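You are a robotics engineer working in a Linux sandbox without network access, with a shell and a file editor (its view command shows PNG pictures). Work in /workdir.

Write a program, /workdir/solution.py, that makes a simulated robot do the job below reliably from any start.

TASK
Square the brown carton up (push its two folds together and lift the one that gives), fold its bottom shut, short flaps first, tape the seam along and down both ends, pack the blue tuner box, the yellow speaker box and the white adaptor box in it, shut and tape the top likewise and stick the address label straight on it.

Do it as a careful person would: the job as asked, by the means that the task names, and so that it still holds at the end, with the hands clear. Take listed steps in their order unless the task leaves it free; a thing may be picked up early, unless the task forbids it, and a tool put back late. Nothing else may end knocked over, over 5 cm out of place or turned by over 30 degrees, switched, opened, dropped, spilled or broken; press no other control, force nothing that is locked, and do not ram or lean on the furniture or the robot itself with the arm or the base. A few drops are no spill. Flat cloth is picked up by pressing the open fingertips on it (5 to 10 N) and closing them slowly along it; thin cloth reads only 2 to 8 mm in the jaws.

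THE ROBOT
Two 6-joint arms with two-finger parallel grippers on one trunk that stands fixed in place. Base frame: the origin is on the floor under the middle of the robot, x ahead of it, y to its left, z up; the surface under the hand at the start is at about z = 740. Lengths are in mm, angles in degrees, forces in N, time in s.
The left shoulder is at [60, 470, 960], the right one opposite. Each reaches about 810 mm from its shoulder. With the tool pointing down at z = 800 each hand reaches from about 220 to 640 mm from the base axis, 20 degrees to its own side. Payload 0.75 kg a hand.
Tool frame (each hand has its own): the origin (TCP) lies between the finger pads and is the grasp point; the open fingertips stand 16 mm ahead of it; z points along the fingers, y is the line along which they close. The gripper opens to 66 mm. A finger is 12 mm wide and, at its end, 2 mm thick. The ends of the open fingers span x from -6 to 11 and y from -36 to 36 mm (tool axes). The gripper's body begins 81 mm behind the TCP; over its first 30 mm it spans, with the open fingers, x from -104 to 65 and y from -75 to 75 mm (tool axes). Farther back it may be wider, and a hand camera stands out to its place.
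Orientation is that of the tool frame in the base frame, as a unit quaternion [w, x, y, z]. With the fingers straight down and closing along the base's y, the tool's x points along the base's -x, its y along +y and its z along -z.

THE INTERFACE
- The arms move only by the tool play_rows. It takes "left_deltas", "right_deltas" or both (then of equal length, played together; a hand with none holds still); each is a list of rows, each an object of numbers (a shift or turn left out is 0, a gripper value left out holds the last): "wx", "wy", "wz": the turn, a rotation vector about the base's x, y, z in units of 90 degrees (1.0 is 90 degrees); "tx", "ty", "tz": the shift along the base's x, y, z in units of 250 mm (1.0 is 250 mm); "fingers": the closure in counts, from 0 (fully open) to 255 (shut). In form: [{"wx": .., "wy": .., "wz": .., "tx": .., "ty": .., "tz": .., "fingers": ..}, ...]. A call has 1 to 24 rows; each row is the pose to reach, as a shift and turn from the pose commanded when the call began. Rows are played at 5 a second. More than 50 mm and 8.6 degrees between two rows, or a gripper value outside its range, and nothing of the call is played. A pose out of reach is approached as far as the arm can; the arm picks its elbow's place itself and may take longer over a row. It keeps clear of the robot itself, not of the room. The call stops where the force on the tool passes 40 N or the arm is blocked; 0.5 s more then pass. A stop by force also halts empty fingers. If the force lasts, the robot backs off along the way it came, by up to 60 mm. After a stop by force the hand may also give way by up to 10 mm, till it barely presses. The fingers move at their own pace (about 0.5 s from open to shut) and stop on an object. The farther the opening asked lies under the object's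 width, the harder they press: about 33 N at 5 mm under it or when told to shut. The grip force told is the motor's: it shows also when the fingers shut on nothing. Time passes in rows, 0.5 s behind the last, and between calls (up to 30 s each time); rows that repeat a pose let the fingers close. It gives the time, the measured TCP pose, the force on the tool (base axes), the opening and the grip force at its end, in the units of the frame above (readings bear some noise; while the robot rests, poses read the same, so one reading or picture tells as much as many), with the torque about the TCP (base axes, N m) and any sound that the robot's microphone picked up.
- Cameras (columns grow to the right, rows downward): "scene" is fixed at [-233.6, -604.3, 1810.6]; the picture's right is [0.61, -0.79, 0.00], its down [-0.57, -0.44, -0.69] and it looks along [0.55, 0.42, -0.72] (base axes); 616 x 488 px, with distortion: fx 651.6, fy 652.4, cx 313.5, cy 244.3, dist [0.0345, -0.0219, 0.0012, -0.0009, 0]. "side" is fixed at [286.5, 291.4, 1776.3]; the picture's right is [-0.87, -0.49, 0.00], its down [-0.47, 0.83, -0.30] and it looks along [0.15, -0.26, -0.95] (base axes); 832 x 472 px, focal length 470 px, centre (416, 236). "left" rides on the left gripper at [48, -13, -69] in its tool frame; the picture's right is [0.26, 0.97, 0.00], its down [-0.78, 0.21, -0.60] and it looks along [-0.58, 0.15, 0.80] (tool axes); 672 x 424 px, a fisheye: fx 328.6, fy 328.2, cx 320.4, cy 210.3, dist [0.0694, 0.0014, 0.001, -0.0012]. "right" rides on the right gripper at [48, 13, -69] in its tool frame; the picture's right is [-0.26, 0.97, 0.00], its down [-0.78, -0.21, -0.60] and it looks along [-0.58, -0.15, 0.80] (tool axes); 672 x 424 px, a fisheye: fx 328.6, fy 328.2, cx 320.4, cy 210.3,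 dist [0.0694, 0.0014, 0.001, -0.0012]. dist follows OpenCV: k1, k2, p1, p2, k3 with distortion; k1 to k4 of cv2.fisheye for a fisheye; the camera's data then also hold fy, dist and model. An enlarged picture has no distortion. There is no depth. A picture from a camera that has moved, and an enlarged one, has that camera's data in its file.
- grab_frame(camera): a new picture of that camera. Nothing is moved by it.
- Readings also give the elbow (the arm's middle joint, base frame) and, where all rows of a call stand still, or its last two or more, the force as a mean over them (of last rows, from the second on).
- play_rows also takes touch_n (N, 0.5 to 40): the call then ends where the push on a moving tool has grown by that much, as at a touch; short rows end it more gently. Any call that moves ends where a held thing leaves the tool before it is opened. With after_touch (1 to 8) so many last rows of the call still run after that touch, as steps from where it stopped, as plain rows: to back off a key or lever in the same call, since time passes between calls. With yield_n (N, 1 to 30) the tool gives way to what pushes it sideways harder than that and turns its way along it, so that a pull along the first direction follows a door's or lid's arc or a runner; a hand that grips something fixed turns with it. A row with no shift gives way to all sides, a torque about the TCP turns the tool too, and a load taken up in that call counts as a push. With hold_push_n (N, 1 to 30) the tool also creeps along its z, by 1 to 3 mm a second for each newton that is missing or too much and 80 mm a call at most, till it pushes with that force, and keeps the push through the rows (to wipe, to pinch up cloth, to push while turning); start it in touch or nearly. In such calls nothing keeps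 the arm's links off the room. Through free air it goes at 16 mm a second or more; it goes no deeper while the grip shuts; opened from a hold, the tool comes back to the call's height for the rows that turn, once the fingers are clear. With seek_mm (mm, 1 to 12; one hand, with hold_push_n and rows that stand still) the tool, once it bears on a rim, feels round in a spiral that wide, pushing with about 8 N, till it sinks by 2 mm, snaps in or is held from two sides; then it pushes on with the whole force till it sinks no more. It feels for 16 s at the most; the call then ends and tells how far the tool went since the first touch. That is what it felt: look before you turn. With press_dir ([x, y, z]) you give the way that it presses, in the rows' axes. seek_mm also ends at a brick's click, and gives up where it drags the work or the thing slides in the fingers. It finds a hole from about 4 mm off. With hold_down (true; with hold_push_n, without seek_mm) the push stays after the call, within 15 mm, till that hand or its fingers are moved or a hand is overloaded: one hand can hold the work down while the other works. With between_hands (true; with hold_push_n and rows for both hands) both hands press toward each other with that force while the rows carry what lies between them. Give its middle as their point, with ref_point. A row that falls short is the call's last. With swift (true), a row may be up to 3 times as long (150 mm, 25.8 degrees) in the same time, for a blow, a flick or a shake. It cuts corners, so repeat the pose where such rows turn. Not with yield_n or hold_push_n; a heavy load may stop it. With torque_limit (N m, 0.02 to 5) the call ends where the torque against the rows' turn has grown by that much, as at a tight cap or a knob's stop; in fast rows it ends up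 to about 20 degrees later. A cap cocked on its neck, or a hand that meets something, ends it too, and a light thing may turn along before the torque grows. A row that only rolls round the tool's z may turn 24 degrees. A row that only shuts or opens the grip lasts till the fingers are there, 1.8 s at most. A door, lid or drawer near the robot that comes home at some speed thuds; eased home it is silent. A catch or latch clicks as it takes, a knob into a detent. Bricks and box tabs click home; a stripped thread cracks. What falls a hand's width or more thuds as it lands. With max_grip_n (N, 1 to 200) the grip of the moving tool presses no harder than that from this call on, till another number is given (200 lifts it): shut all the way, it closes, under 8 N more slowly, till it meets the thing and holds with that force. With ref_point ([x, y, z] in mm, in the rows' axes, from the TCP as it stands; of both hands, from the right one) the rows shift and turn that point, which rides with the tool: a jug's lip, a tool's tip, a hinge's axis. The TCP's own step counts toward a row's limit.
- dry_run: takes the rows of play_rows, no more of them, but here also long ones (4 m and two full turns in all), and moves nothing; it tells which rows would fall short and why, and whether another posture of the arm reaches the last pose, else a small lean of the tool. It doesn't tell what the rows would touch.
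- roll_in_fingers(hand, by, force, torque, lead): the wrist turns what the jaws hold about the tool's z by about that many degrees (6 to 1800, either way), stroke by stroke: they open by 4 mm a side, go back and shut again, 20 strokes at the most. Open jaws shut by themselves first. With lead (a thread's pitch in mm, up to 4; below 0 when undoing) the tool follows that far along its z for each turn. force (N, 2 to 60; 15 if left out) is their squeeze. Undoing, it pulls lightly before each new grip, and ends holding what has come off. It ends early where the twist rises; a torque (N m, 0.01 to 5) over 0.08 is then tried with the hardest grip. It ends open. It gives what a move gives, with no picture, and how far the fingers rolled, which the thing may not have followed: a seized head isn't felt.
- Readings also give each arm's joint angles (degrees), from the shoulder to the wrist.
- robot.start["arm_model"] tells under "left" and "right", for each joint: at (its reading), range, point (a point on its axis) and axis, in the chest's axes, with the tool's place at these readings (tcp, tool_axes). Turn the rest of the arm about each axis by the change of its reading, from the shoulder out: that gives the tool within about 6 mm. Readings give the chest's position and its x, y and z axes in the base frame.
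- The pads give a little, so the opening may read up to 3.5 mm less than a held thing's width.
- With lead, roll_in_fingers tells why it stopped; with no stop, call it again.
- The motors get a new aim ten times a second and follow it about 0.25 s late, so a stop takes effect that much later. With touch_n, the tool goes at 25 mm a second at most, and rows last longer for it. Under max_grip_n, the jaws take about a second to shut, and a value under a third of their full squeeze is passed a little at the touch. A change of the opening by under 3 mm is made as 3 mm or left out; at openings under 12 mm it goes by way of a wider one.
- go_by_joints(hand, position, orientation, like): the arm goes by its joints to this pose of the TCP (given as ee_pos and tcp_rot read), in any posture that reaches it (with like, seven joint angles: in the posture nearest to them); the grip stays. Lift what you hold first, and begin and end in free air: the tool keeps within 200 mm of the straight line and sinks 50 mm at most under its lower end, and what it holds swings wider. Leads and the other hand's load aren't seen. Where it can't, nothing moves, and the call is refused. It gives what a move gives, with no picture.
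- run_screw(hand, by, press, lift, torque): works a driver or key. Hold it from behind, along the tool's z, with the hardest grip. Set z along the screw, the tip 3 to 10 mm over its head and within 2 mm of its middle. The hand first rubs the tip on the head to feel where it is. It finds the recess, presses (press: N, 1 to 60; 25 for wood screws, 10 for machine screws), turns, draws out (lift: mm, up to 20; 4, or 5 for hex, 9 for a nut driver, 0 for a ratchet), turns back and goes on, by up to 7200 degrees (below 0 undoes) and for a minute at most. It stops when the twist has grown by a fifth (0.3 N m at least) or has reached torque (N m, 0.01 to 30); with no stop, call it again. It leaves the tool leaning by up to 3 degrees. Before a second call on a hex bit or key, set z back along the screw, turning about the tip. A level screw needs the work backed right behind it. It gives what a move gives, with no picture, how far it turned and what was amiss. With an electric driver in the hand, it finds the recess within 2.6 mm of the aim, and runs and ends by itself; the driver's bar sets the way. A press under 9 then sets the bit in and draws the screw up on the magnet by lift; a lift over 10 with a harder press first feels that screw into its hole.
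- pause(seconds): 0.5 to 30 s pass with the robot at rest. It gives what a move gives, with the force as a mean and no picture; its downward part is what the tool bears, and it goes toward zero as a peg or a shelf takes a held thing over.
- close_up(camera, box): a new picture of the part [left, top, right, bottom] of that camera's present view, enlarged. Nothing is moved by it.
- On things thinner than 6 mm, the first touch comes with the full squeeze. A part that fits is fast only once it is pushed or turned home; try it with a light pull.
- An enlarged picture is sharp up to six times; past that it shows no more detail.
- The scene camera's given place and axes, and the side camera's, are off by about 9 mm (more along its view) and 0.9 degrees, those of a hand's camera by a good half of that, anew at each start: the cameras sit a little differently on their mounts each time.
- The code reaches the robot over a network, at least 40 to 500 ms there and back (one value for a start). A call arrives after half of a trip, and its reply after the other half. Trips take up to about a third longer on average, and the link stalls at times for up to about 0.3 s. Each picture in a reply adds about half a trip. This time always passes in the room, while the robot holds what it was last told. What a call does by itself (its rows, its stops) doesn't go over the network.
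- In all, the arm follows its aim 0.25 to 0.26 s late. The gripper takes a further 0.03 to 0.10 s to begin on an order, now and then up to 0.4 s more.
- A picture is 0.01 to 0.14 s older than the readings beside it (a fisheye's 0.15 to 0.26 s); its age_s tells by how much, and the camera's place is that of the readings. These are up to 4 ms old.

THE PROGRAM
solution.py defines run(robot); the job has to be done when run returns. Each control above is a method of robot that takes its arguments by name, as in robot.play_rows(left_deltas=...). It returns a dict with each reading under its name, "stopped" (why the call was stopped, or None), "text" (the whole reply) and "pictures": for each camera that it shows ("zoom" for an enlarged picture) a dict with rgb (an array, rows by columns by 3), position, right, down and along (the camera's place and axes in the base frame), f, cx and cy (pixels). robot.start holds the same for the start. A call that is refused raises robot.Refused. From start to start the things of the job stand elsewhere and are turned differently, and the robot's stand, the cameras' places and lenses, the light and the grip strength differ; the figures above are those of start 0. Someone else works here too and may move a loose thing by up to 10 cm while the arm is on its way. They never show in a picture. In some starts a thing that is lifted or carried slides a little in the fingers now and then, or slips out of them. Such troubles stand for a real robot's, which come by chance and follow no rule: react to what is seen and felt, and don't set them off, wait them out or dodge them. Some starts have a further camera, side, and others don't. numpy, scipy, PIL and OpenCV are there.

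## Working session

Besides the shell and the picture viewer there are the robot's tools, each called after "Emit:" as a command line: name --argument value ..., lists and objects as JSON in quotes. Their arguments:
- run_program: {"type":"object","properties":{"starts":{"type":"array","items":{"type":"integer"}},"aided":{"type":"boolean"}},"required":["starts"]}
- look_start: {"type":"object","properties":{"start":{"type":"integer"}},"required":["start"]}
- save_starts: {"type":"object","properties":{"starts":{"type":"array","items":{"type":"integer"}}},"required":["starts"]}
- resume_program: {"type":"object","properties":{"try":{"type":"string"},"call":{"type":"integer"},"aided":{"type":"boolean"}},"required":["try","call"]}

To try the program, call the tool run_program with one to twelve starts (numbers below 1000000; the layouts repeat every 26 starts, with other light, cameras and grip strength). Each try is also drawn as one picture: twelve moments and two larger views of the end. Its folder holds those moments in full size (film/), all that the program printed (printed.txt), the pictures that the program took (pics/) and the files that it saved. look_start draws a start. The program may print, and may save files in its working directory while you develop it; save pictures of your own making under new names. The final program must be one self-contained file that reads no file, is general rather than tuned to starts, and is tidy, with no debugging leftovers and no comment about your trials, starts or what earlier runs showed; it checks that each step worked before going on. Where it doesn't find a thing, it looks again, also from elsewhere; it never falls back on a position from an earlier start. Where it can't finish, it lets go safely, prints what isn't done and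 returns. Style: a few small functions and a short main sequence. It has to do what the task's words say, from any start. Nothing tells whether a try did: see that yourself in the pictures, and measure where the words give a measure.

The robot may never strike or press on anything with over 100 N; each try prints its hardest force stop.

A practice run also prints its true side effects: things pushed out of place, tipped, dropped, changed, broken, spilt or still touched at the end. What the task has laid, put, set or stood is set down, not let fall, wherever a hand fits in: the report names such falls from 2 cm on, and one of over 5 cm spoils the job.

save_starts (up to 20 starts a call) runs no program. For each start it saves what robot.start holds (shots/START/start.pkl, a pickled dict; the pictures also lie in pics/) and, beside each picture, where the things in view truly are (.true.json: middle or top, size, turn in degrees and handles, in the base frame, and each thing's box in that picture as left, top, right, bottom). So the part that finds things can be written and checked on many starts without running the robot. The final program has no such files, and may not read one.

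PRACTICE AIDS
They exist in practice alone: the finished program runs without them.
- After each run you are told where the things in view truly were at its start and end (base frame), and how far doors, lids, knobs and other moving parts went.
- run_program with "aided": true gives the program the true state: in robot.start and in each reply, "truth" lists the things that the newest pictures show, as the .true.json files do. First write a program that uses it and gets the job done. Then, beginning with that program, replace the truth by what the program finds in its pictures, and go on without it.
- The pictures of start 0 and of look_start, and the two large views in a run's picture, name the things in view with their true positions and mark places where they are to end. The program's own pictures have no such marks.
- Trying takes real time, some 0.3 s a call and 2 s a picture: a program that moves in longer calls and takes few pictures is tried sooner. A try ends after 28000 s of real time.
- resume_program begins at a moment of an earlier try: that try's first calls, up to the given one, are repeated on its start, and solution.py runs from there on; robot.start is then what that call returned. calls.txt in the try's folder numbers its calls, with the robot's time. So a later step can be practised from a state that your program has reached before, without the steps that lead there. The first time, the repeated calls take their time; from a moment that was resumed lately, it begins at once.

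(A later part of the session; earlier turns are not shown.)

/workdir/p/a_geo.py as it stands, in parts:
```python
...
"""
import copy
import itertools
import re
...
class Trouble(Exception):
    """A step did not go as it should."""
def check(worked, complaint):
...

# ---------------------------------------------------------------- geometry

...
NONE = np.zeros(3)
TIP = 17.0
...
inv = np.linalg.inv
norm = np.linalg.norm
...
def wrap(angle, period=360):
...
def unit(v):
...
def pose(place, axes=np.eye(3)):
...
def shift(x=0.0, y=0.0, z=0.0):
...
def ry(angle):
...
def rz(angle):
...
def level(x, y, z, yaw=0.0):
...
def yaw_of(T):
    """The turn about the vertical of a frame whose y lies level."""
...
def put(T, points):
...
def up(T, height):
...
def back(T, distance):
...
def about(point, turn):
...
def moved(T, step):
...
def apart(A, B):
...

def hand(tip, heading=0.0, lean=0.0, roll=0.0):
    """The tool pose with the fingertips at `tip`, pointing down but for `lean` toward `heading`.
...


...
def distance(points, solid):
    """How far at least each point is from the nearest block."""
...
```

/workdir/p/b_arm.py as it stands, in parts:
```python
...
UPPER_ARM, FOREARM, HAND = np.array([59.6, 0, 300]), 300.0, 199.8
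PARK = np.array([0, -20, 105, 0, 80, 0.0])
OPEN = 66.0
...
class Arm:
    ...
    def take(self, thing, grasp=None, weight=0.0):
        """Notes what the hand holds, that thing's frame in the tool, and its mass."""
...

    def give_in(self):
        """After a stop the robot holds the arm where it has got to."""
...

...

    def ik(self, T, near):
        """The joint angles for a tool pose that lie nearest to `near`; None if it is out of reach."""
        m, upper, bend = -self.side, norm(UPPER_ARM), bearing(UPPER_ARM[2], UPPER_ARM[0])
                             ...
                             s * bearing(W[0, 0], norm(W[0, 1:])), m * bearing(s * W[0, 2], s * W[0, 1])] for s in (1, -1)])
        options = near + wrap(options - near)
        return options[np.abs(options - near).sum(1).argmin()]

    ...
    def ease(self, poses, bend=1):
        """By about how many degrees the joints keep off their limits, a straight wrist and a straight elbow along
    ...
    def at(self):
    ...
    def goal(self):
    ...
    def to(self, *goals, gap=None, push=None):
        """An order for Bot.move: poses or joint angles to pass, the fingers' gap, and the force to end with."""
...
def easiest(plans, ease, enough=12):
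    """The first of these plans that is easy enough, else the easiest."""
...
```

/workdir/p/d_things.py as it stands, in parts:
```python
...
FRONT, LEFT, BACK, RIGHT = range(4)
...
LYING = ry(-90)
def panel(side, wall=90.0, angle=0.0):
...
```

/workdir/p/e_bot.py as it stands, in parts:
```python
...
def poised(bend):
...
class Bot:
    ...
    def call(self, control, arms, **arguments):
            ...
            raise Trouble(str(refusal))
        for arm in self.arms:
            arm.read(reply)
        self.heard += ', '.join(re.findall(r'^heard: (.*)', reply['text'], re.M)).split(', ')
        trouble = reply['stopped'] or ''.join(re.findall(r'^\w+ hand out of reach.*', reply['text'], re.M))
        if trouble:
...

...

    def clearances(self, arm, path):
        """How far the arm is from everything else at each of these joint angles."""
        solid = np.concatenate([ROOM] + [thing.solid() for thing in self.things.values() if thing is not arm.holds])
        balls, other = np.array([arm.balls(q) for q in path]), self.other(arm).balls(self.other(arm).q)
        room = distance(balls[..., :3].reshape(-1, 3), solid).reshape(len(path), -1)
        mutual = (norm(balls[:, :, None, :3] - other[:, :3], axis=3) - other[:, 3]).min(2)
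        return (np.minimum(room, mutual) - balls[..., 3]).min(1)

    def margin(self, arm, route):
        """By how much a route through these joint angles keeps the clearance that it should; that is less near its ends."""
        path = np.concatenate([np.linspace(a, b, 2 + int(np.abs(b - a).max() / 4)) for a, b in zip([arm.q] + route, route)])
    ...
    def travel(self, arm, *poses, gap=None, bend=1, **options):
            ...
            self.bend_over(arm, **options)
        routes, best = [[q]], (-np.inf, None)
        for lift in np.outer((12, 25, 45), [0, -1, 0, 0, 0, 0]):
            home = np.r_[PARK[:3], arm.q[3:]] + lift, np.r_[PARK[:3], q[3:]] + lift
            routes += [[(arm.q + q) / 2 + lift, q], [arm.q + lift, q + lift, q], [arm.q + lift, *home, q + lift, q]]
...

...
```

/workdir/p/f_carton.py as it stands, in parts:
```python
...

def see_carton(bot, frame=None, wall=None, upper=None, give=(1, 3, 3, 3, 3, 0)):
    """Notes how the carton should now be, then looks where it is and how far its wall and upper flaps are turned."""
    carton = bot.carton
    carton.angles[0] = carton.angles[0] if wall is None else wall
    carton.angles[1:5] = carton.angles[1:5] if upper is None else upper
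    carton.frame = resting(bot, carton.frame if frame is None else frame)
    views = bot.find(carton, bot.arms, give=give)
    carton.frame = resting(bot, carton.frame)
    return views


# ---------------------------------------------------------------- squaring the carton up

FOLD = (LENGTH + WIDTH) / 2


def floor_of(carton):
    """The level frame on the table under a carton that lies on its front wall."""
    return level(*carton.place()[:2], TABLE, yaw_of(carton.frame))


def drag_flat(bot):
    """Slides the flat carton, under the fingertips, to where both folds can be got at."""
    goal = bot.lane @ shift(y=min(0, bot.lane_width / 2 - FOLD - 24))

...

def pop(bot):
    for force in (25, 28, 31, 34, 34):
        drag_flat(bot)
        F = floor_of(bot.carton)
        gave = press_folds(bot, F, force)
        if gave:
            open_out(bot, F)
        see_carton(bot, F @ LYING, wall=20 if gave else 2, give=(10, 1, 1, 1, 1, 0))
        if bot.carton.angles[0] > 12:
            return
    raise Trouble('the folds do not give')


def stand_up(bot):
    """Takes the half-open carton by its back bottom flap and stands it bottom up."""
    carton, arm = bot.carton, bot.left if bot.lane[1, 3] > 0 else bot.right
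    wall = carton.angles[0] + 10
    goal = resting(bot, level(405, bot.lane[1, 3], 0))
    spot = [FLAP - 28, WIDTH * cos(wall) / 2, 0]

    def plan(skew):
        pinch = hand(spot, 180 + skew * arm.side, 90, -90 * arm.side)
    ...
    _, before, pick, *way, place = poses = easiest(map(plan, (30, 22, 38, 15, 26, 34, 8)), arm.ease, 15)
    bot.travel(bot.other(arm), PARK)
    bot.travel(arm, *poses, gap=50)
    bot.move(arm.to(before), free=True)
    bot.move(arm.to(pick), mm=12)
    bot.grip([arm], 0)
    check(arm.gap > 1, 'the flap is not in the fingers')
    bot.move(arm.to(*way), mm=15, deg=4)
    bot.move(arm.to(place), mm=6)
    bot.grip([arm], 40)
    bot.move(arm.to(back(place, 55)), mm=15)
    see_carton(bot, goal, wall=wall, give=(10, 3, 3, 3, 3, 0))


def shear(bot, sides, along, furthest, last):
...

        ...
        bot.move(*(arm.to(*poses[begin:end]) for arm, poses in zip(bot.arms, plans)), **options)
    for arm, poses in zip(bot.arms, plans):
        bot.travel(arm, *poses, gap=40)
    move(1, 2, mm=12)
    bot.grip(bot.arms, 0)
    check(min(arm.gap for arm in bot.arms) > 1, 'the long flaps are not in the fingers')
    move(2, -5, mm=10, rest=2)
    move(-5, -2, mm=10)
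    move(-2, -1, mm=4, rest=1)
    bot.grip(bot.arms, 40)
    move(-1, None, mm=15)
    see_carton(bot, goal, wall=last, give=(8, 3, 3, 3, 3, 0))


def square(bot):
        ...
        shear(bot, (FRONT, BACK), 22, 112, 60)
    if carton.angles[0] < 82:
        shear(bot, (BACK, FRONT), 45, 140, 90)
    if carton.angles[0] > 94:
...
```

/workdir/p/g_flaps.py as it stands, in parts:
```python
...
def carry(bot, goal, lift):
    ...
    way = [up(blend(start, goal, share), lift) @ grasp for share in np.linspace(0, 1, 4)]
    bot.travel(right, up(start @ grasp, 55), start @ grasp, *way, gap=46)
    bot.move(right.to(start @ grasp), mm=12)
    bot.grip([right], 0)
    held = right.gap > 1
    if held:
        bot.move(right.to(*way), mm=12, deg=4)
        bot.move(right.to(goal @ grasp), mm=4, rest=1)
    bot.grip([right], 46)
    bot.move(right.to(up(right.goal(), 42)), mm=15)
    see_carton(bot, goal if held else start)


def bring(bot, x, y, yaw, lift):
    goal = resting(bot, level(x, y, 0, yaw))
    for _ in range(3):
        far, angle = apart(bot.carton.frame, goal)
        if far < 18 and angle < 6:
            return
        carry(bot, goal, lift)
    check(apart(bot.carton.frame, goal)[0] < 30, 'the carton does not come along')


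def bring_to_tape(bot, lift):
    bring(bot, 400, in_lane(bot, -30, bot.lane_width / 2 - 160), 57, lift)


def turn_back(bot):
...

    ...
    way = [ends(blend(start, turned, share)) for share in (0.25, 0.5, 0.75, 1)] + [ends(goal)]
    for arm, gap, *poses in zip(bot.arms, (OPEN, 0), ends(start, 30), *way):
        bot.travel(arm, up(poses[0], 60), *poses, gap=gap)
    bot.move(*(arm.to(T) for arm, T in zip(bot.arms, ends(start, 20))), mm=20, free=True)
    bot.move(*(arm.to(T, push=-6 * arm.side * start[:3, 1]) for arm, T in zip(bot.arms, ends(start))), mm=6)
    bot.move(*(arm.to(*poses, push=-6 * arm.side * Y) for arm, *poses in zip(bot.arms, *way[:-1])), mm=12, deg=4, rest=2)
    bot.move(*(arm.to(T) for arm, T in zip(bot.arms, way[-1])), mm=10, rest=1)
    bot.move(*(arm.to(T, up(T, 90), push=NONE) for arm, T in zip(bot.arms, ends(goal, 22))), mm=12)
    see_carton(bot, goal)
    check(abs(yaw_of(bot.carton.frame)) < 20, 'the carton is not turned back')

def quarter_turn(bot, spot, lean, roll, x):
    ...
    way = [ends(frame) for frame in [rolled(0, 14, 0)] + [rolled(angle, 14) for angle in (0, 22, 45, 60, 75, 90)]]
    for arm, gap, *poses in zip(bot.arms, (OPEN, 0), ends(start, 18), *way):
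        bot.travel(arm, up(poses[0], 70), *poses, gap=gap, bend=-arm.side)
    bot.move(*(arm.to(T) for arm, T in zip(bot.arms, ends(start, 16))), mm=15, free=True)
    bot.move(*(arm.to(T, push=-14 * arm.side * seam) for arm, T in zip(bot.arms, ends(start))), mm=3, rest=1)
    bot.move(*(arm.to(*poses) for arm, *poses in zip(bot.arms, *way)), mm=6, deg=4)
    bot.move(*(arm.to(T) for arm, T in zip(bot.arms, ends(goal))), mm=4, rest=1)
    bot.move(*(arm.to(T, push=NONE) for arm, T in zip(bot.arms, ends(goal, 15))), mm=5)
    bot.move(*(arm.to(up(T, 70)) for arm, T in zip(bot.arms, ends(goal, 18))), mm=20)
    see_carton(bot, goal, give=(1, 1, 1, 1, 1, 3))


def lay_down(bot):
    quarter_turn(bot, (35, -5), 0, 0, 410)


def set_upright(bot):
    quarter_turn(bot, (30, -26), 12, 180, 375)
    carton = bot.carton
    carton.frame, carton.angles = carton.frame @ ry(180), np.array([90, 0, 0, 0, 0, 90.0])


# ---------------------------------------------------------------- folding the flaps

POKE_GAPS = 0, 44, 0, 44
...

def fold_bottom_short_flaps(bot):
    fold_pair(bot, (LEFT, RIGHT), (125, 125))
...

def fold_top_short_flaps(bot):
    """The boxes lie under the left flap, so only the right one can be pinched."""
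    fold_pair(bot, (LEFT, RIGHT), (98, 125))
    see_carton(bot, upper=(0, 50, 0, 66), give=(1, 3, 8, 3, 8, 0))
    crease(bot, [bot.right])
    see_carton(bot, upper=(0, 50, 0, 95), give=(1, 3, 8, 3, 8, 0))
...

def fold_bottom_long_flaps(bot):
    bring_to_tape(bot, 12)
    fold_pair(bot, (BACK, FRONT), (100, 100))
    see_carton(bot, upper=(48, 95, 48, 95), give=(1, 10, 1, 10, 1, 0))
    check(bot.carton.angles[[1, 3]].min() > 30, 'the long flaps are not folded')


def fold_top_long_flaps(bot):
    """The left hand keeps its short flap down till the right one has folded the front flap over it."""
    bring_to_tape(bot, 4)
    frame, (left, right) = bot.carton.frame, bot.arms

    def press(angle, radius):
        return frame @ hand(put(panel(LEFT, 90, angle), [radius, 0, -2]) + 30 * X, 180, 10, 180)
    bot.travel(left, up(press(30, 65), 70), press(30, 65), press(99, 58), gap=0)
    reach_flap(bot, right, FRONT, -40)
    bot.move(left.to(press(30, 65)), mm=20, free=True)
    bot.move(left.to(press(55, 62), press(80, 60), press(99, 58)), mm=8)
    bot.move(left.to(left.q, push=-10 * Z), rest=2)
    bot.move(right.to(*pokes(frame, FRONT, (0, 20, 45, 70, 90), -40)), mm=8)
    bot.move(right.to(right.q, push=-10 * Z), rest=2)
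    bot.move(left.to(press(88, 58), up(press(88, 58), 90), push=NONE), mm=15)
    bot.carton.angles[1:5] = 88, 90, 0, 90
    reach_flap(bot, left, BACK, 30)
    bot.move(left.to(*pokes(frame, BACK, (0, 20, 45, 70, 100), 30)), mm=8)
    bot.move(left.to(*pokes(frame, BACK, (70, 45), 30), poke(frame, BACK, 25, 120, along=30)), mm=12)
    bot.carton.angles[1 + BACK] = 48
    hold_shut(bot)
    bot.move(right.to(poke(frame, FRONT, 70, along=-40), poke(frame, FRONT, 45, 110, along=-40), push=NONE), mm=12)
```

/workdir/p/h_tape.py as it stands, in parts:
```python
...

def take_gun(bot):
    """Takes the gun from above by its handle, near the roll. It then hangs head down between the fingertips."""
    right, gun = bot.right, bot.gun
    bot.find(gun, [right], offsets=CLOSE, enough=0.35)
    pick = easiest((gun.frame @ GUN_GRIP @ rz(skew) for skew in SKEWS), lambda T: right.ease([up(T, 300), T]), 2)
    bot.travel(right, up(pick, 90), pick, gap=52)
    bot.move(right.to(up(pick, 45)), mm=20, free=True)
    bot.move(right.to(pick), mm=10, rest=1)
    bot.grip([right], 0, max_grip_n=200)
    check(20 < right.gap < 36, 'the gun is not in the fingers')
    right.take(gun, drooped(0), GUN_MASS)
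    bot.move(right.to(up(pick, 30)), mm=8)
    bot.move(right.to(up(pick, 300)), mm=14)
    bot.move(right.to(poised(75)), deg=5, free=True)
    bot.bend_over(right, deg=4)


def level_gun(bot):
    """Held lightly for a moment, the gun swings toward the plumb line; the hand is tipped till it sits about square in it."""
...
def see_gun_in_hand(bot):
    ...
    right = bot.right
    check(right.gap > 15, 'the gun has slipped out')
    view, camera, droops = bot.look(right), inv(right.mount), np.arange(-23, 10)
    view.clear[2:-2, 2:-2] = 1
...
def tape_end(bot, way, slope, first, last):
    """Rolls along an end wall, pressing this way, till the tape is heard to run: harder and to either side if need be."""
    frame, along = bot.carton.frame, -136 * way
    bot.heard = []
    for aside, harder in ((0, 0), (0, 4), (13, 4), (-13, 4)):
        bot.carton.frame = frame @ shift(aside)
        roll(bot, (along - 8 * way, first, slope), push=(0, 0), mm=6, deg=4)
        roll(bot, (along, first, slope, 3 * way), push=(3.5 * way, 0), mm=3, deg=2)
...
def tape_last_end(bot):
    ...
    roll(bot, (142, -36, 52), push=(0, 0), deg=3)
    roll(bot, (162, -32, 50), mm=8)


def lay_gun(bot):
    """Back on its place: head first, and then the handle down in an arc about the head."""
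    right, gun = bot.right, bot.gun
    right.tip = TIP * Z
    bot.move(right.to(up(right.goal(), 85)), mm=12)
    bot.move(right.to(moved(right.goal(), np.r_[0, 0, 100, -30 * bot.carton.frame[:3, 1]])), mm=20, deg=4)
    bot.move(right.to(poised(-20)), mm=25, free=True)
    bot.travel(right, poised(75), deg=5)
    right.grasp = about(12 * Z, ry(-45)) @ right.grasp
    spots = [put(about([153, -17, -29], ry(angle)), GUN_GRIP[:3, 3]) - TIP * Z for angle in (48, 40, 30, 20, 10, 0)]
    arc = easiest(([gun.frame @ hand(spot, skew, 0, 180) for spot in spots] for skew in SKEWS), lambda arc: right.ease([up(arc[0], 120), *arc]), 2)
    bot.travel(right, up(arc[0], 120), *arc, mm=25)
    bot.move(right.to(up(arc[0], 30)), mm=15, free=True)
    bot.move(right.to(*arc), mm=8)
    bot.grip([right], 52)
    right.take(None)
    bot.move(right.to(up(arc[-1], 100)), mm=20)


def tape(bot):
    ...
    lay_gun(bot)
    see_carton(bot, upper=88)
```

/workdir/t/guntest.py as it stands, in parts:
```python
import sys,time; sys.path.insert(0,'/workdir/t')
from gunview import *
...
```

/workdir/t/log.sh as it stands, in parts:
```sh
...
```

```bash
cd /workdir; t/log.sh 063_start21 "FIND|STOP|crease/grip" 175 1; cat t/load.py
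```

```text
=== 063_start21
#32 drag_flat/C [478 -62 747] yaw 2.1 mv [0 0 0][0 0 0] [2 0 0 0 0 0] f 0.88 | te [3 9 0] wall [2] b:0 0 -1 1
#52 pop/C [481 -64 772] yaw 2.8 mv [3 -2 -1][0 0 1] [19 0 0 0 0 0] f 0.96 | te [3 8 0] wall [19] b:0 0 -1 1
#69 stand_up/C [402 -68 877] yaw -1.2 mv [-3 -8 0][0 0 -1] [33 -1 2 4 0 0] f 0.94 | te [1 7 -1] wall [32] b:0 0 1 1
#87 shear/C [407 0 877] yaw 0.1 mv [2 0 0][0 0 0] [59 -3 2 1 0 0] f 0.87 | te [1 6 -1] wall [60] b:0 0 -0 1
#104 shear/C [403 0 877] yaw 0.2 mv [-2 0 0][0 0 0] [88 -3 1 1 -2 0] f 0.86 | te [2 6 -1] wall [89] b:-1 0 -0 1
#116 bottom_short_flaps/C [404 0 877] yaw -0.1 mv [0 0 0][0 0 0] [88 -2 64 1 70 0] f 0.85 | te [1 6 -1] wall [88] b:-1 58 -0 56
#121 t277 crease/grip l tip[408 116 896] e[-2 -6 2][-1 0 0] gap27.5  
#121 t277 crease/grip r tip[407 -115 898] e[-3 6 4][1 0 0] gap27.5  
#122 t279 crease/grip l tip[409 120 894] e[-1 -2 0][0 0 0] gap7.8  STOP stopped in row 2 (right hand): the held thing left the tool
#122 t279 crease/grip r tip[408 -118 896] e[-1 4 2][0 0 0] gap10.5  STOP stopped in row 2 (right hand): the held thing left the tool
#123 t281 crease/grip l tip[409 118 896] e[1 -2 3][-1 0 0] gap11.2  
#123 t281 crease/grip r tip[409 -118 896] e[1 0 1][0 0 0] gap10.8  
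#124 t283 crease/grip l tip[409 118 898] e[0 -1 4][-1 0 0] gap66.0  
#124 t283 crease/grip r tip[410 -118 899] e[1 0 4][0 0 0] gap66.0  
#129 bottom_short_flaps/C [404 0 877] yaw 0.1 mv [0 0 0][0 0 0] [88 -2 97 1 97 0] f 0.84 | te [1 6 -1] wall [88] b:-1 97 -0 95
#143 carry/C [402 -33 877] yaw 56.8 mv [2 -3 0][0 0 0] [88 0 97 0 97 0] f 0.85 | te [3 7 -1] wall [88] b:0 96 -0 95
#157 bottom_long_flaps/C [403 -33 877] yaw 55.3 mv [1 0 0][0 0 -2] [88 45 95 46 95 0] f 0.79 | te [3 6 -1] wall [88] b:46 96 46 95
#164 tape/take_gun tape gun at [485 -489 777] yaw -2.9 mv [-4 0 0][0 0 -2] [] f 0.81 | 
#263 tape/C [403 -32 877] yaw 55.2 mv [0 1 0][0 0 0] [88 87 88 89 88 0] f 0.86 | te [3 7 -1] wall [88] b:90 96 90 95
#277 turn_back/C [387 -49 877] yaw 1.3 mv [-16 1 0][0 0 1] [87 86 88 90 88 0] f 0.88 | te [3 5 -1] wall [88] b:90 96 90 95
#300 quarter_turn/C [401 -72 829] yaw 2.5 mv [-4 0 0][0 0 1] [88 87 88 90 88 2] f 0.89 | te [3 7 0] wall [88] b:90 94 90 94
#326 quarter_turn/C [400 -70 796] yaw 3.3 mv [-5 1 -1][0 0 1] [88 88 88 90 88 4] f 0.87 | te [3 7 -4] wall [88] b:- 92 90 92
#332 pack/C [400 -70 793] yaw 3.4 mv [0 1 0][0 0 0] [91 1 0 2 1 90] f 0.87 | te [4 6 0] wall [88] b:- 92 90 92
#344 carry/C [390 -10 793] yaw -0.7 mv [-5 0 0][0 0 -1] [92 1 -1 0 0 90] f 0.88 | te [5 6 0] wall [88] b:- 92 90 91
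#346 pack/pack_box blue tuner box at [452 443 768] yaw 9.7 mv [0 -2 0][0 0 -1] [] f 0.91 | te [-4 7 0] yaw 1.3 tilt 0
#360 pack/pack_box yellow speaker box at [462 349 766] yaw 6.7 mv [-1 -2 0][0 0 0] [] f 1.00 | te [-2 7 0] yaw 0.3 tilt 0
#377 pack/pack_box white adaptor box at [473 249 772] yaw 3.3 mv [-1 -2 0][0 0 0] [] f 0.99 | te [-1 8 0] yaw 0.7 tilt 0
#394 pack/C [391 -10 793] yaw -0.0 mv [2 0 0][0 0 1] [92 2 0 1 0 90] f 0.88 | te [4 6 0] wall [88] b:- 90 90 90
#406 top_short_flaps/C [390 -11 793] yaw -0.7 mv [-1 -1 0][0 0 -1] [92 2 50 -1 66 90] f 0.79 | te [5 7 0] wall [88] b:- 90 90 90
#410 t890 crease/grip r tip[396 -130 815] e[1 2 5][0 -1 0] gap25.8  STOP stopped in row 1 (right hand): the held thing left the tool
#411 t892 crease/grip r tip[396 -130 815] e[0 0 0][0 0 0] gap25.5  
#412 t893 crease/grip r tip[396 -130 815] e[0 1 1][0 0 0] gap14.0  STOP stopped in row 2 (right hand): the held thing left the tool
#413 t895 crease/grip r tip[396 -130 817] e[0 0 1][0 0 0] gap11.0  
#414 t897 crease/grip r tip[398 -129 819] e[2 1 4][0 -1 0] gap66.0  
#419 top_short_flaps/C [394 -12 793] yaw 0.1 mv [4 -1 0][0 0 1] [92 0 51 0 96 90] f 0.84 | te [2 6 0] wall [88] b:- 90 90 90
#433 carry/C [403 -32 793] yaw 55.9 mv [3 -2 0][0 0 -1] [92 0 51 0 96 90] f 0.95 | te [3 7 0] wall [88] b:90 90 90 -
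#456 tape/take_gun tape gun at [502 -489 777] yaw 1.5 mv [17 -1 0][0 0 4] [] f 0.78 | 
#556 tape/C [412 -25 793] yaw 60.6 mv [9 7 0][0 0 5] [92 89 88 88 88 90] f 0.91 | te [3 7 0] wall [88] b:90 90 90 -
#560 stick_label label at [573 -364 823] yaw -3.0 mv [-3 5 0][0 0 0] [] f 0.99 | te [9 9 0] yaw 1.0 tilt 0
#585 stick_label/C [413 -26 793] yaw 60.7 mv [0 -1 0][0 0 0] [92 89 88 89 88 90] f 0.84 | te [3 8 0] wall [88] b:90 90 90 -
"""Offline access to a pickled bot: from load import *; bot = state('057_start10', 2)"""
import sys, glob, os, pickle, importlib
os.environ['OMP_NUM_THREADS']='1'
sys.path.insert(0,'/workdir/p')
MODS=[importlib.import_module(os.path.basename(f)[:-3]) for f in sorted(glob.glob('/workdir/p/[a-z]_*.py'))]
globals().update({k:v for k,v in vars(MODS[-1]).items() if not k.startswith('__')})
np.set_printoptions(precision=1,suppress=True,linewidth=200)
class U(pickle.Unpickler):
    def persistent_load(s,n): return None if n=='robot' else globals()[n]
    def find_class(s,m,n):
        return globals()[n] if n in ('Bot','Arm','Thing','View') else super().find_class(m,n)
def fetch(p): return U(open('/workdir/runs/'+p,'rb')).load()
def state(run,i): return fetch('%s/step_%d.pkl'%(run,i))[0]
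def trace(arm,poses,bend=1):
    q=np.array([0,0,90,0,90*bend,0.]); 
    for T in poses:
        for s in (np.linspace(0,1,9)[1:] if T is not poses[0] else [1]):
            n=arm.ik(blend(arm.fk(q),T,s) if s<1 else T,q); q=q if n is None else n
        print('  far%.0f'%norm(put(T,-HAND*Z)-arm.shoulder) if n is None else '  '+str(q.round().astype(int)), put(T,TIP*Z))
```

```bash
cd /workdir; cp -r p p_bak_0630; cat > /tmp/e1.py <<'EOF'
import sys; sys.path.insert(0,'/workdir/t')
from ed import *
sub('a','import copy\n','import contextlib\nimport copy\n')
sub('a','''# ---------------------------------------------------------------- geometry''','''def attempt(step, *arguments, tries=3):
    """Every step starts from what was last seen, so one that went wrong can be taken again."""
    for _ in range(tries - 1):
        try:
            return step(*arguments)
        except Trouble as trouble:
            print('%s again: %s' % (step.__name__, trouble))
    return step(*arguments)


# ---------------------------------------------------------------- geometry''')
sub('a','''def hand(tip''','''def near(A, B, mm, deg):
    far, angle = apart(A, B)
    return far < mm and angle < deg


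def hand(tip''')
sub('b','def ik(self, T, near):','def ik(self, T, like):')
sub('b','nearest to `near`','nearest to `like`')
sub('b','''options = near + wrap(options - near)
        return options[np.abs(options - near).sum(1).argmin()]''','''options = like + wrap(options - like)
        return options[np.abs(options - like).sum(1).argmin()]''')
func('e','clearances','''
    def clearances(self, arm, path):
        """How far the arm is from everything else at each of these joint angles, and its wrist from over its shoulder."""
        solid = np.concatenate([ROOM] + [thing.solid() for thing in self.things.values() if thing is not arm.holds])
        balls, other = np.array([arm.balls(q) for q in path]), self.other(arm).balls(self.other(arm).q)
        room = distance(balls[..., :3].reshape(-1, 3), solid).reshape(len(path), -1)
        mutual = (norm(balls[:, :, None, :3] - other[:, :3], axis=3) - other[:, 3]).min(2)
        ahead = [put(ry(q[1]) @ pose(UPPER_ARM) @ ry(q[2] - 90), FOREARM * X)[0] for q in path]
        return np.minimum((np.minimum(room, mutual) - balls[..., 3]).min(1), np.subtract(ahead, 60))
''')
sub('e','''        routes, best = [[q]], (-np.inf, None)
        for lift in np.outer((12, 25, 45), [0, -1, 0, 0, 0, 0]):
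''','''        routes, best = [[q]], (-np.inf, None)
        for lift in -np.array([[0, 12, 0, 0, 0, 0], [0, 25, 0, 0, 0, 0], [0, 10, 20, 0, 0, 0], [0, 45, 0, 0, 0, 0]]):
''')
func('e','find','''
    def find(self, thing, arms, views=None, offsets=VANTAGES, give=(), enough=0.6, former=None):
        """Sees where a thing is: near where it is thought to be, else farther round, else from elsewhere.
        Its `former` state is taken for the true one where that fits the pictures clearly better."""
        for offset in ((None,) if views else ()) + offsets:
            views = views if offset is None else self.look_at(arms, thing.place(), offset)
            best = 0, None, None
            for search_area in SEARCHES:
                for guess, doubt in ((thing, 0), (former, 0.04)) if former else ((thing, 0),):
                    frame, angles, found = locate(guess, views, *search_area, give)
                    best = (found - doubt, frame, angles) if found - doubt > best[0] else best
                if best[0] > max(enough, 0.7):
                    break
            if best[0] > enough:
                (_, thing.frame, thing.angles), self.things[thing.name] = best, thing
                return
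        raise Trouble('the %s is not to be found' % thing.name)

    def confirm(self, thing, arm, enough):
        """A last look before a thing is taken: someone may have moved it."""
        before = thing.frame
        self.find(thing, [arm], [self.look(arm)], CLOSE, enough=enough)
        check(near(before, thing.frame, 12, 10), 'the %s has been moved' % thing.name)
        thing.frame = before

    def withdraw(self, arm):
        """Stops pushing, opens fingers that only pinch, and draws the hand back and up as far as it can."""
        with contextlib.suppress(Trouble):
            self.move(arm.to(arm.q, push=NONE, gap=None if arm.holds or not 1 < arm.gap < 40 else 40), rest=3)
        for way in (-25 * arm.goal()[:3, 2] * (not arm.holds), 50 * Z, 50 * Z):
            with contextlib.suppress(Trouble):
                self.move(arm.to(pose(way) @ arm.goal()), mm=12)
''')
func('f','see_carton','''
def see_carton(bot, frame=None, wall=None, upper=None, give=(1, 3, 3, 3, 3, 0)):
    """Looks whether the carton now stands so, and just where it is and how far its wall and upper flaps are turned."""
    carton, former = bot.carton, copy.deepcopy(bot.carton)
    carton.angles[0] = carton.angles[0] if wall is None else wall
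    carton.angles[1:5] = carton.angles[1:5] if upper is None else upper
    carton.frame = resting(bot, carton.frame if frame is None else frame)
    changed = not (frame is None and wall is None and upper is None)
    bot.find(carton, bot.arms, give=give, former=former if changed else None)
    carton.frame = resting(bot, carton.frame)


@contextlib.contextmanager
def changing(bot, *outcome, **more):
    """Around moves that should leave the carton so. However they end, the hands let go of it and it is looked at."""
    try:
        yield
    except Trouble:
        for arm in bot.arms:
            bot.withdraw(arm)
        raise
    finally:
        see_carton(bot, *outcome, **more)
''')
func('f','drag_flat','''
def drag_flat(bot, goal):
    """Slides the flat carton under the fingertips."""
    def tips(F, height):
        return [F @ hand([0, y, z + height], -45 * arm.side, 12) for arm, y, z in zip(bot.arms, (160, -150), (9, 14))]
    start = floor_of(bot.carton)
    with changing(bot, goal @ LYING, give=(0, 0, 0, 0, 0, 0)):
        for arm, *poses in zip(bot.arms, tips(start, 40), tips(start, 0), tips(goal, 0)):
            bot.travel(arm, *poses, gap=0)
        bot.move(*(arm.to(T, push=-9 * Z) for arm, T in zip(bot.arms, tips(start, 0))), mm=7)
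        pull = 2 * unit(goal[:3, 3] - start[:3, 3]) - 9 * Z
        bot.move(*(arm.to(T, push=pull) for arm, T in zip(bot.arms, tips(goal, 0))), mm=10, deg=2, rest=1)
        bot.move(*(arm.to(T, push=NONE) for arm, T in zip(bot.arms, tips(goal, 40))), mm=10)
''')
func('f','pop','''
def pop(bot):
    """Slides the flat carton to where both folds can be got at, and presses them ever harder."""
    carton, place = bot.carton, bot.lane @ shift(y=min(0, bot.lane_width / 2 - FOLD - 24))
    for force in (25, 28, 31, 34, 34):
        if carton.angles[0] > 12:
            return
        for _ in range(3):
            if not near(floor_of(carton), place, 12, 4):
                drag_flat(bot, place)
        F = floor_of(carton)
        check(near(F, place, 22, 8), 'the flat carton does not slide')
        with changing(bot, F @ LYING, wall=20, give=(10, 1, 1, 1, 1, 0)):
            if press_folds(bot, F, force):
                open_out(bot, F)
    check(carton.angles[0] > 12, 'the folds do not give')


def stands(carton):
    return carton.frame[2, 2] > 0.5
''')
sub('f','''    wall = carton.angles[0] + 10
''','''    if stands(carton):
        return
    wall = carton.angles[0] + 10
''')
sub('f','''    bot.travel(bot.other(arm), PARK)
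    bot.travel(arm, *poses, gap=50)
    bot.move(arm.to(before), free=True)
    bot.move(arm.to(pick), mm=12)
    bot.grip([arm], 0)
    check(arm.gap > 1, 'the flap is not in the fingers')
    bot.move(arm.to(*way), mm=15, deg=4)
    bot.move(arm.to(place), mm=6)
    bot.grip([arm], 40)
    bot.move(arm.to(back(place, 55)), mm=15)
    see_carton(bot, goal, wall=wall, give=(10, 3, 3, 3, 3, 0))
''','''    with changing(bot, goal, wall=wall, give=(10, 3, 3, 3, 3, 0)):
        bot.travel(bot.other(arm), PARK)
        bot.travel(arm, *poses, gap=50)
        bot.move(arm.to(before), free=True)
        bot.move(arm.to(pick), mm=12)
        pinch_flaps(bot, [arm])
        bot.move(arm.to(*way), mm=15, deg=4)
        bot.move(arm.to(place), mm=6)
        bot.grip([arm], 40)
        bot.move(arm.to(back(place, 55)), mm=15)
    check(stands(carton), 'the carton does not stand')
''')
sub('f','''def stands(carton):''','''def pinch_flaps(bot, arms):
    bot.grip(arms, 0)
    check(min(arm.gap for arm in arms) > 1, 'a flap is not in the fingers')


def stands(carton):''')
sub('f','''    for arm, poses in zip(bot.arms, plans):
        bot.travel(arm, *poses, gap=40)
    move(1, 2, mm=12)
    bot.grip(bot.arms, 0)
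    check(min(arm.gap for arm in bot.arms) > 1, 'the long flaps are not in the fingers')
    move(2, -5, mm=10, rest=2)
    move(-5, -2, mm=10)
    move(-2, -1, mm=4, rest=1)
    bot.grip(bot.arms, 40)
    move(-1, None, mm=15)
    see_carton(bot, goal, wall=last, give=(8, 3, 3, 3, 3, 0))
''','''    with changing(bot, goal, wall=last, give=(8, 3, 3, 3, 3, 0)):
        for arm, poses in zip(bot.arms, plans):
            bot.travel(arm, *poses, gap=40)
        move(1, 2, mm=12)
        pinch_flaps(bot, bot.arms)
        move(2, -5, mm=10, rest=2)
        move(-5, -2, mm=10)
        move(-2, -1, mm=4, rest=1)
        bot.grip(bot.arms, 40)
        move(-1, None, mm=15)
''')
sub('f','''    if carton.angles[0] < 82:
''','''    if 52 <= carton.angles[0] < 82:
''')
EOF
python3 /tmp/e1.py; grep -h "shear/see_carton\|stand_up/see" runs/06[0-3]*/log.txt runs/05[7-9]*/log.txt | sed -e 's/.*\]\[[^]]*\] \[/[/' -e 's/cpu.*wall/wall/' | cut -c1-70 | sort | awk '{printf "%s %s | ", $1, $10}'; grep -h "grip" runs/063*/log.txt | grep -E "stand_up|shear|carry" | grep -o "gap[0-9.]*" | sort | uniq -c | awk '{printf "%s x%s ", $2, $1}'
```

```text
[30 [29] | [30 [29] | [30 [29] | [31 [30] | [32 [32] | [32 [32] | [32 [32] | [33 [32] | [33 [32] | [33 [32] | [33 [32] | [34 [34] | [58 [59] | [59 [60] | [59 [60] | [59 [60] | [59 [60] | [59 [60] | [60 [61] | [60 [61] | [60 [60] | [60 [61] | [82 [81] | [83 [82] | [84 [84] | [87 [88] | [88 [89] | [88 [88] | [88 [89] | [89 [89] | [89 [90] | [90 [90] | [90 [90] | [91 [90] | gap2.2 x2 gap2.3 x6 gap2.4 x3 gap2.5 x9 gap2.6 x2 gap3.1 x1 gap3.2 x2 gap3.5 x1 gap40.2 x2 gap40.3 x4 gap40.4 x2 gap40.5 x6 gap40.6 x3 gap40.7 x3 gap45.8 x1 gap46.0 x1 gap46.1 x1 gap46.4 x1 gap46.5 x2 
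```

```bash
cd /workdir; cat > /tmp/e2.py <<'EOF'
import sys; sys.path.insert(0,'/workdir/t')
from ed import *
sub('f','''@contextlib.contextmanager
def changing(bot, *outcome, **more):
    """Around moves that should leave the carton so. However they end, the hands let go of it and it is looked at."""
    try:
        yield
    except Trouble:
        for arm in bot.arms:
            bot.withdraw(arm)
        raise
    finally:
        see_carton(bot, *outcome, **more)
''','''@contextlib.contextmanager
def changing(bot, *outcome, holding_on=False, **more):
    """Around moves that should leave the carton so. If they go wrong the hands let go of it; then it is looked at."""
    try:
        yield
    except Trouble:
        for arm in bot.arms:
            bot.withdraw(arm)
        see_carton(bot, *outcome, **more)
        raise
    if not holding_on:
        see_carton(bot, *outcome, **more)
''')
sub('g','''    bot.travel(right, up(start @ grasp, 55), start @ grasp, *way, gap=46)
    bot.move(right.to(start @ grasp), mm=12)
    bot.grip([right], 0)
    held = right.gap > 1
    if held:
        bot.move(right.to(*way), mm=12, deg=4)
        bot.move(right.to(goal @ grasp), mm=4, rest=1)
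    bot.grip([right], 46)
    bot.move(right.to(up(right.goal(), 42)), mm=15)
    see_carton(bot, goal if held else start)
''','''    with changing(bot, goal):
        bot.travel(right, up(start @ grasp, 55), start @ grasp, *way, gap=46)
        bot.move(right.to(start @ grasp), mm=12)
        pinch_flaps(bot, [right])
        bot.move(right.to(*way), mm=12, deg=4)
        bot.move(right.to(goal @ grasp), mm=4, rest=1)
        bot.grip([right], 46)
        bot.move(right.to(up(right.goal(), 42)), mm=15)
''')
func('g','bring','''
def bring(bot, x, y, yaw, lift):
    goal = resting(bot, level(x, y, 0, yaw))
    for _ in range(3):
        if not near(bot.carton.frame, goal, 18, 6):
            carry(bot, goal, lift)
    check(near(bot.carton.frame, goal, 30, 10), 'the carton does not come along')
''')
sub('g','''    for arm, gap, *poses in zip(bot.arms, (OPEN, 0), ends(start, 30), *way):
        bot.travel(arm, up(poses[0], 60), *poses, gap=gap)
    bot.move(*(arm.to(T) for arm, T in zip(bot.arms, ends(start, 20))), mm=20, free=True)
    bot.move(*(arm.to(T, push=-6 * arm.side * start[:3, 1]) for arm, T in zip(bot.arms, ends(start))), mm=6)
    bot.move(*(arm.to(*poses, push=-6 * arm.side * Y) for arm, *poses in zip(bot.arms, *way[:-1])), mm=12, deg=4, rest=2)
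    bot.move(*(arm.to(T) for arm, T in zip(bot.arms, way[-1])), mm=10, rest=1)
    bot.move(*(arm.to(T, up(T, 90), push=NONE) for arm, T in zip(bot.arms, ends(goal, 22))), mm=12)
    see_carton(bot, goal)
''','''    with changing(bot, goal):
        for arm, gap, *poses in zip(bot.arms, (OPEN, 0), ends(start, 30), *way):
            bot.travel(arm, up(poses[0], 60), *poses, gap=gap)
        bot.move(*(arm.to(T) for arm, T in zip(bot.arms, ends(start, 20))), mm=20, free=True)
        bot.move(*(arm.to(T, push=-6 * arm.side * start[:3, 1]) for arm, T in zip(bot.arms, ends(start))), mm=6)
        bot.move(*(arm.to(*poses, push=-6 * arm.side * Y) for arm, *poses in zip(bot.arms, *way[:-1])), mm=12, deg=4, rest=2)
        bot.move(*(arm.to(T) for arm, T in zip(bot.arms, way[-1])), mm=10, rest=1)
        bot.move(*(arm.to(T, up(T, 90), push=NONE) for arm, T in zip(bot.arms, ends(goal, 22))), mm=12)
''')
sub('g','''    for arm, gap, *poses in zip(bot.arms, (OPEN, 0), ends(start, 18), *way):
        bot.travel(arm, up(poses[0], 70), *poses, gap=gap, bend=-arm.side)
    bot.move(*(arm.to(T) for arm, T in zip(bot.arms, ends(start, 16))), mm=15, free=True)
    bot.move(*(arm.to(T, push=-14 * arm.side * seam) for arm, T in zip(bot.arms, ends(start))), mm=3, rest=1)
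    bot.move(*(arm.to(*poses) for arm, *poses in zip(bot.arms, *way)), mm=6, deg=4)
    bot.move(*(arm.to(T) for arm, T in zip(bot.arms, ends(goal))), mm=4, rest=1)
    bot.move(*(arm.to(T, push=NONE) for arm, T in zip(bot.arms, ends(goal, 15))), mm=5)
    bot.move(*(arm.to(up(T, 70)) for arm, T in zip(bot.arms, ends(goal, 18))), mm=20)
    see_carton(bot, goal, give=(1, 1, 1, 1, 1, 3))
''','''    with changing(bot, goal, give=(1, 1, 1, 1, 1, 3)):
        for arm, gap, *poses in zip(bot.arms, (OPEN, 0), ends(start, 18), *way):
            bot.travel(arm, up(poses[0], 70), *poses, gap=gap, bend=-arm.side)
        bot.move(*(arm.to(T) for arm, T in zip(bot.arms, ends(start, 16))), mm=15, free=True)
        bot.move(*(arm.to(T, push=-14 * arm.side * seam) for arm, T in zip(bot.arms, ends(start))), mm=3, rest=1)
        bot.move(*(arm.to(*poses) for arm, *poses in zip(bot.arms, *way)), mm=6, deg=4)
        bot.move(*(arm.to(T) for arm, T in zip(bot.arms, ends(goal))), mm=4, rest=1)
        bot.move(*(arm.to(T, push=NONE) for arm, T in zip(bot.arms, ends(goal, 15))), mm=5)
        bot.move(*(arm.to(up(T, 70)) for arm, T in zip(bot.arms, ends(goal, 18))), mm=20)
''')
func('g','lay_down','''
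def lay_down(bot):
    if stands(bot.carton):
        quarter_turn(bot, (35, -5), 0, 0, 410)
    check(not stands(bot.carton), 'the carton does not lie on its side')
''')
func('g','set_upright','''
def set_upright(bot):
    carton = bot.carton
    if carton.frame[2, 2] > -0.5:
        quarter_turn(bot, (30, -26), 12, 180, 375)
    check(carton.frame[2, 2] < -0.5, 'the carton does not stand on its bottom')
    carton.frame, carton.angles = carton.frame @ ry(180), np.array([180 - carton.angles[0], 0, 0, 0, 0, 90])
''')
func('g','fold_bottom_short_flaps','''
def fold_short_flaps(bot, arms):
    """Folds both short flaps in, and creases those of these arms."""
    carton, give = bot.carton, (1, 3, 8, 3, 8, 0)
    furthest, folded, creased = np.transpose([(125, 62, 97) if arm in arms else (98, 50, 50) for arm in bot.arms])
    if min(carton.angles[[1 + LEFT, 1 + RIGHT]]) < 30:
        with changing(bot, upper=(0, folded[0], 0, folded[1]), give=give):
            fold_pair(bot, (LEFT, RIGHT), furthest)
    check(min(carton.angles[[1 + LEFT, 1 + RIGHT]]) > 30, 'the short flaps are not folded')
    with changing(bot, upper=(0, creased[0], 0, creased[1]), give=give):
        crease(bot, arms)
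    check(carton.angles[1 + RIGHT] > 78, 'the short flaps do not stay down')


def fold_bottom_short_flaps(bot):
    fold_short_flaps(bot, bot.arms)
''')
func('g','fold_top_short_flaps','''
def fold_top_short_flaps(bot):
    """The boxes lie under the left flap, so only the right one can be creased."""
    fold_short_flaps(bot, [bot.right])
''')
sub('g','''def fold_bottom_long_flaps(bot):
    bring_to_tape(bot, 12)
    fold_pair(bot, (BACK, FRONT), (100, 100))
    see_carton(bot, upper=(48, 95, 48, 95), give=(1, 10, 1, 10, 1, 0))
    check(bot.carton.angles[[1, 3]].min() > 30, 'the long flaps are not folded')
''','''def long_flaps_folded(carton):
    return min(carton.angles[[1 + FRONT, 1 + BACK]]) > 30


def fold_bottom_long_flaps(bot):
    bring_to_tape(bot, 12)
    with changing(bot, upper=(48, 95, 48, 95), give=(1, 10, 1, 10, 1, 0)):
        fold_pair(bot, (BACK, FRONT), (100, 100))
    check(long_flaps_folded(bot.carton), 'the long flaps are not folded')
''')
sub('g','''def bring_to_tape(bot, lift):
    bring(''','''def bring_to_tape(bot, lift):
    if bot.carton.angles[1 + FRONT] < 20:
        bring(''')
func('g','fold_top_long_flaps','''
def fold_top_long_flaps(bot):
    """The left hand keeps its short flap down till the right one has folded the front flap over it. It ends holding both long flaps."""
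    if long_flaps_folded(bot.carton):
        return
    bring_to_tape(bot, 4)
    frame, (left, right) = bot.carton.frame, bot.arms

    def press(angle, radius):
        return frame @ hand(put(panel(LEFT, 90, angle), [radius, 0, -2]) + 30 * X, 180, 10, 180)
    with changing(bot, upper=(48, 85, 48, 92), give=(1, 15, 3, 15, 3, 0), holding_on=True):
        bot.travel(left, up(press(30, 65), 70), press(30, 65), press(99, 58), gap=0)
        reach_flap(bot, right, FRONT, -40)
        bot.move(left.to(press(30, 65)), mm=20, free=True)
        bot.move(left.to(press(55, 62), press(80, 60), press(99, 58)), mm=8)
        bot.move(left.to(left.q, push=-10 * Z), rest=2)
        bot.move(right.to(*pokes(frame, FRONT, (0, 20, 45, 70, 90), -40)), mm=8)
        bot.move(right.to(right.q, push=-10 * Z), rest=2)
        bot.move(left.to(press(88, 58), up(press(88, 58), 90), push=NONE), mm=15)
        bot.carton.angles[1:5] = 88, 90, 0, 90
        reach_flap(bot, left, BACK, 30)
        bot.move(left.to(*pokes(frame, BACK, (0, 20, 45, 70, 100), 30)), mm=8)
        bot.move(left.to(*pokes(frame, BACK, (70, 45), 30), poke(frame, BACK, 25, 120, along=30)), mm=12)
        bot.carton.angles[1 + BACK] = 48
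        hold_shut(bot)
        bot.move(right.to(poke(frame, FRONT, 70, along=-40), poke(frame, FRONT, 45, 110, along=-40), push=NONE), mm=12)
''')

# tape
func('h','take_gun','''
def take_gun(bot):
    """Takes the gun from above by its handle, near the roll. It then hangs head down between the fingertips."""
    right, gun = bot.right, bot.gun
    bot.find(gun, [right], offsets=CLOSE, enough=0.35)
    pick = easiest((gun.frame @ GUN_GRIP @ rz(skew) for skew in SKEWS), lambda T: right.ease([up(T, 300), T]), 2)
    bot.travel(right, up(pick, 90), pick, gap=52)
    bot.confirm(gun, right, 0.35)
    bot.move(right.to(up(pick, 45)), mm=20, free=True)
    bot.move(right.to(pick), mm=10, rest=1)
    bot.grip([right], 0, max_grip_n=200)
    check(20 < right.gap < 36, 'the gun is not in the fingers')
    right.take(gun, drooped(0), GUN_MASS)
    bot.move(right.to(up(pick, 30)), mm=8)
    bot.move(right.to(up(pick, 300)), mm=14)
    bot.move(right.to(poised(75)), deg=5, free=True)
    bot.bend_over(right, deg=4)
''')
sub('h','''    frame, along = bot.carton.frame, -136 * way
    bot.heard = []
    for aside, harder in ((0, 0), (0, 4), (13, 4), (-13, 4)):
        bot.carton.frame = frame @ shift(aside)
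''','''    frame, along = bot.carton.frame, -136 * way
    bot.heard = []
    for aside, harder in ((0, 0), (0, 4), (13, 4), (-13, 4)):
        bot.carton.frame = frame @ shift(aside)
''')
sub('h','''    roll(bot, (162, -32, 50), mm=8)
''','''    roll(bot, (162, -32, 50), mm=8)
    bot.move(bot.right.to(up(bot.right.goal(), 85)), mm=12)
    bot.move(bot.right.to(moved(bot.right.goal(), np.r_[0, 0, 100, -30 * bot.carton.frame[:3, 1]])), mm=20, deg=4)
    check('snap' in bot.heard, 'the tape is not cut')
''')
func('h','lay_gun','''
def lay_gun(bot):
    """Back on its place: head first, and then the handle down in an arc about the head."""
    right, gun = bot.right, bot.gun
    held_at = [put(inv(right.grasp), 12 * Z)[0], *GUN_GRIP[1:3, 3]]
    right.tip = TIP * Z
    bot.travel(right, poised(75), mm=25, deg=5)
    right.grasp = about(12 * Z, ry(-45)) @ right.grasp
    spots = [put(about([153, -17, -29], ry(angle)), held_at) - TIP * Z for angle in (48, 40, 30, 20, 10, 0)]
    arc = easiest(([gun.frame @ hand(spot, skew, 0, 180) for spot in spots] for skew in SKEWS), lambda arc: right.ease([up(arc[0], 120), *arc]), 2)
    bot.travel(right, up(arc[0], 120), *arc, mm=25)
    bot.move(right.to(up(arc[0], 30)), mm=15, free=True)
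    with contextlib.suppress(Trouble):
        bot.move(right.to(*arc), mm=8)
    bot.grip([right], 52)
    right.take(None)
    bot.move(right.to(up(right.goal(), 100)), mm=20)
''')
func('h','tape','''
def run_tape(bot):
    """One strip from end wall to end wall. If that goes wrong, the left hand stays on the flaps for the next try."""
    left, right = bot.arms
    if not near(left.goal(), holding(bot.carton.frame, 0), 40, 20):
        hold_shut(bot)
    bot.find(bot.carton, [right], give=(1, 1, 1, 1, 1, 0))
    try:
        take_gun(bot)
        level_gun(bot)
        tape_first_end(bot)
        tape_top(bot)
        tape_last_end(bot)
        bot.move(left.to(pinning(bot.carton.frame, 40), push=NONE), mm=10)
        bot.travel(left, PARK, gap=OPEN)
    except Trouble:
        bot.withdraw(right)
        raise
    finally:
        if right.holds:
            attempt(lay_gun, bot)


def tape(bot):
    with changing(bot, upper=88):
        attempt(run_tape, bot)
        bot.carton.angles[[1 + FRONT, 1 + BACK]] = 50
    check(min(bot.carton.angles[1:5]) > 75, 'the tape does not hold the flaps shut')
''')
sub('e','''        trouble = reply['stopped'] or''','''        for arm in self.arms:
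            if arm.holds and arm.gap < 15:
                arm.lose()
        trouble = reply['stopped'] or''')
sub('b','''    def give_in(self):''','''    def lose(self):
        """What has slipped out lies somewhere under where it was."""
        thing, last = self.holds, self.at() @ self.grasp
        thing.frame = level(*last[:2, 3], thing.frame[2, 3], yaw_of(last))
        self.take(None)

    def give_in(self):''')
sub('h','''    check(right.gap > 15, 'the gun has slipped out')
''','''    check(right.holds, 'the gun has slipped out')
''')
EOF
python3 /tmp/e2.py; grep -n "snap" runs/066*/log.txt runs/067*/log.txt runs/063*/log.txt | cut -c1-90
```

```text
runs/066_start3/log.txt:143:  #268 t536 tape/lay_gun r tip[194 135 1158] e[0 1 -2][0 1 0] 
runs/067_start7/log.txt:96:  #235 t556 tape_last_end/roll r tip[249 107 1078] e[10 -3 1][-
runs/063_start21/log.txt:277:  #235 t485 tape_last_end/roll r tip[247 103 1085] e[6 -2 4][
runs/063_start21/log.txt:592:  #527 t1102 tape_last_end/roll r tip[245 103 997] e[4 -1 3][
runs/063_start3/log.txt:263:  #225 t489 tape_last_end/roll r tip[200 137 1076] e[1 -1 5][0
runs/063_start9/log.txt:250:  #214 t494 tape/tape_top l tip[308 60 974] e[0 -2 -1][0 0 0] 
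runs/063_start9/log.txt:271:  #230 t527 tape_last_end/roll r tip[204 174 1042] e[14 -3 -1]
runs/063_start9/log.txt:286:  #241 t548 tape/lay_gun r tip[196 175 1266] e[2 2 -1][0 1 0] 
```

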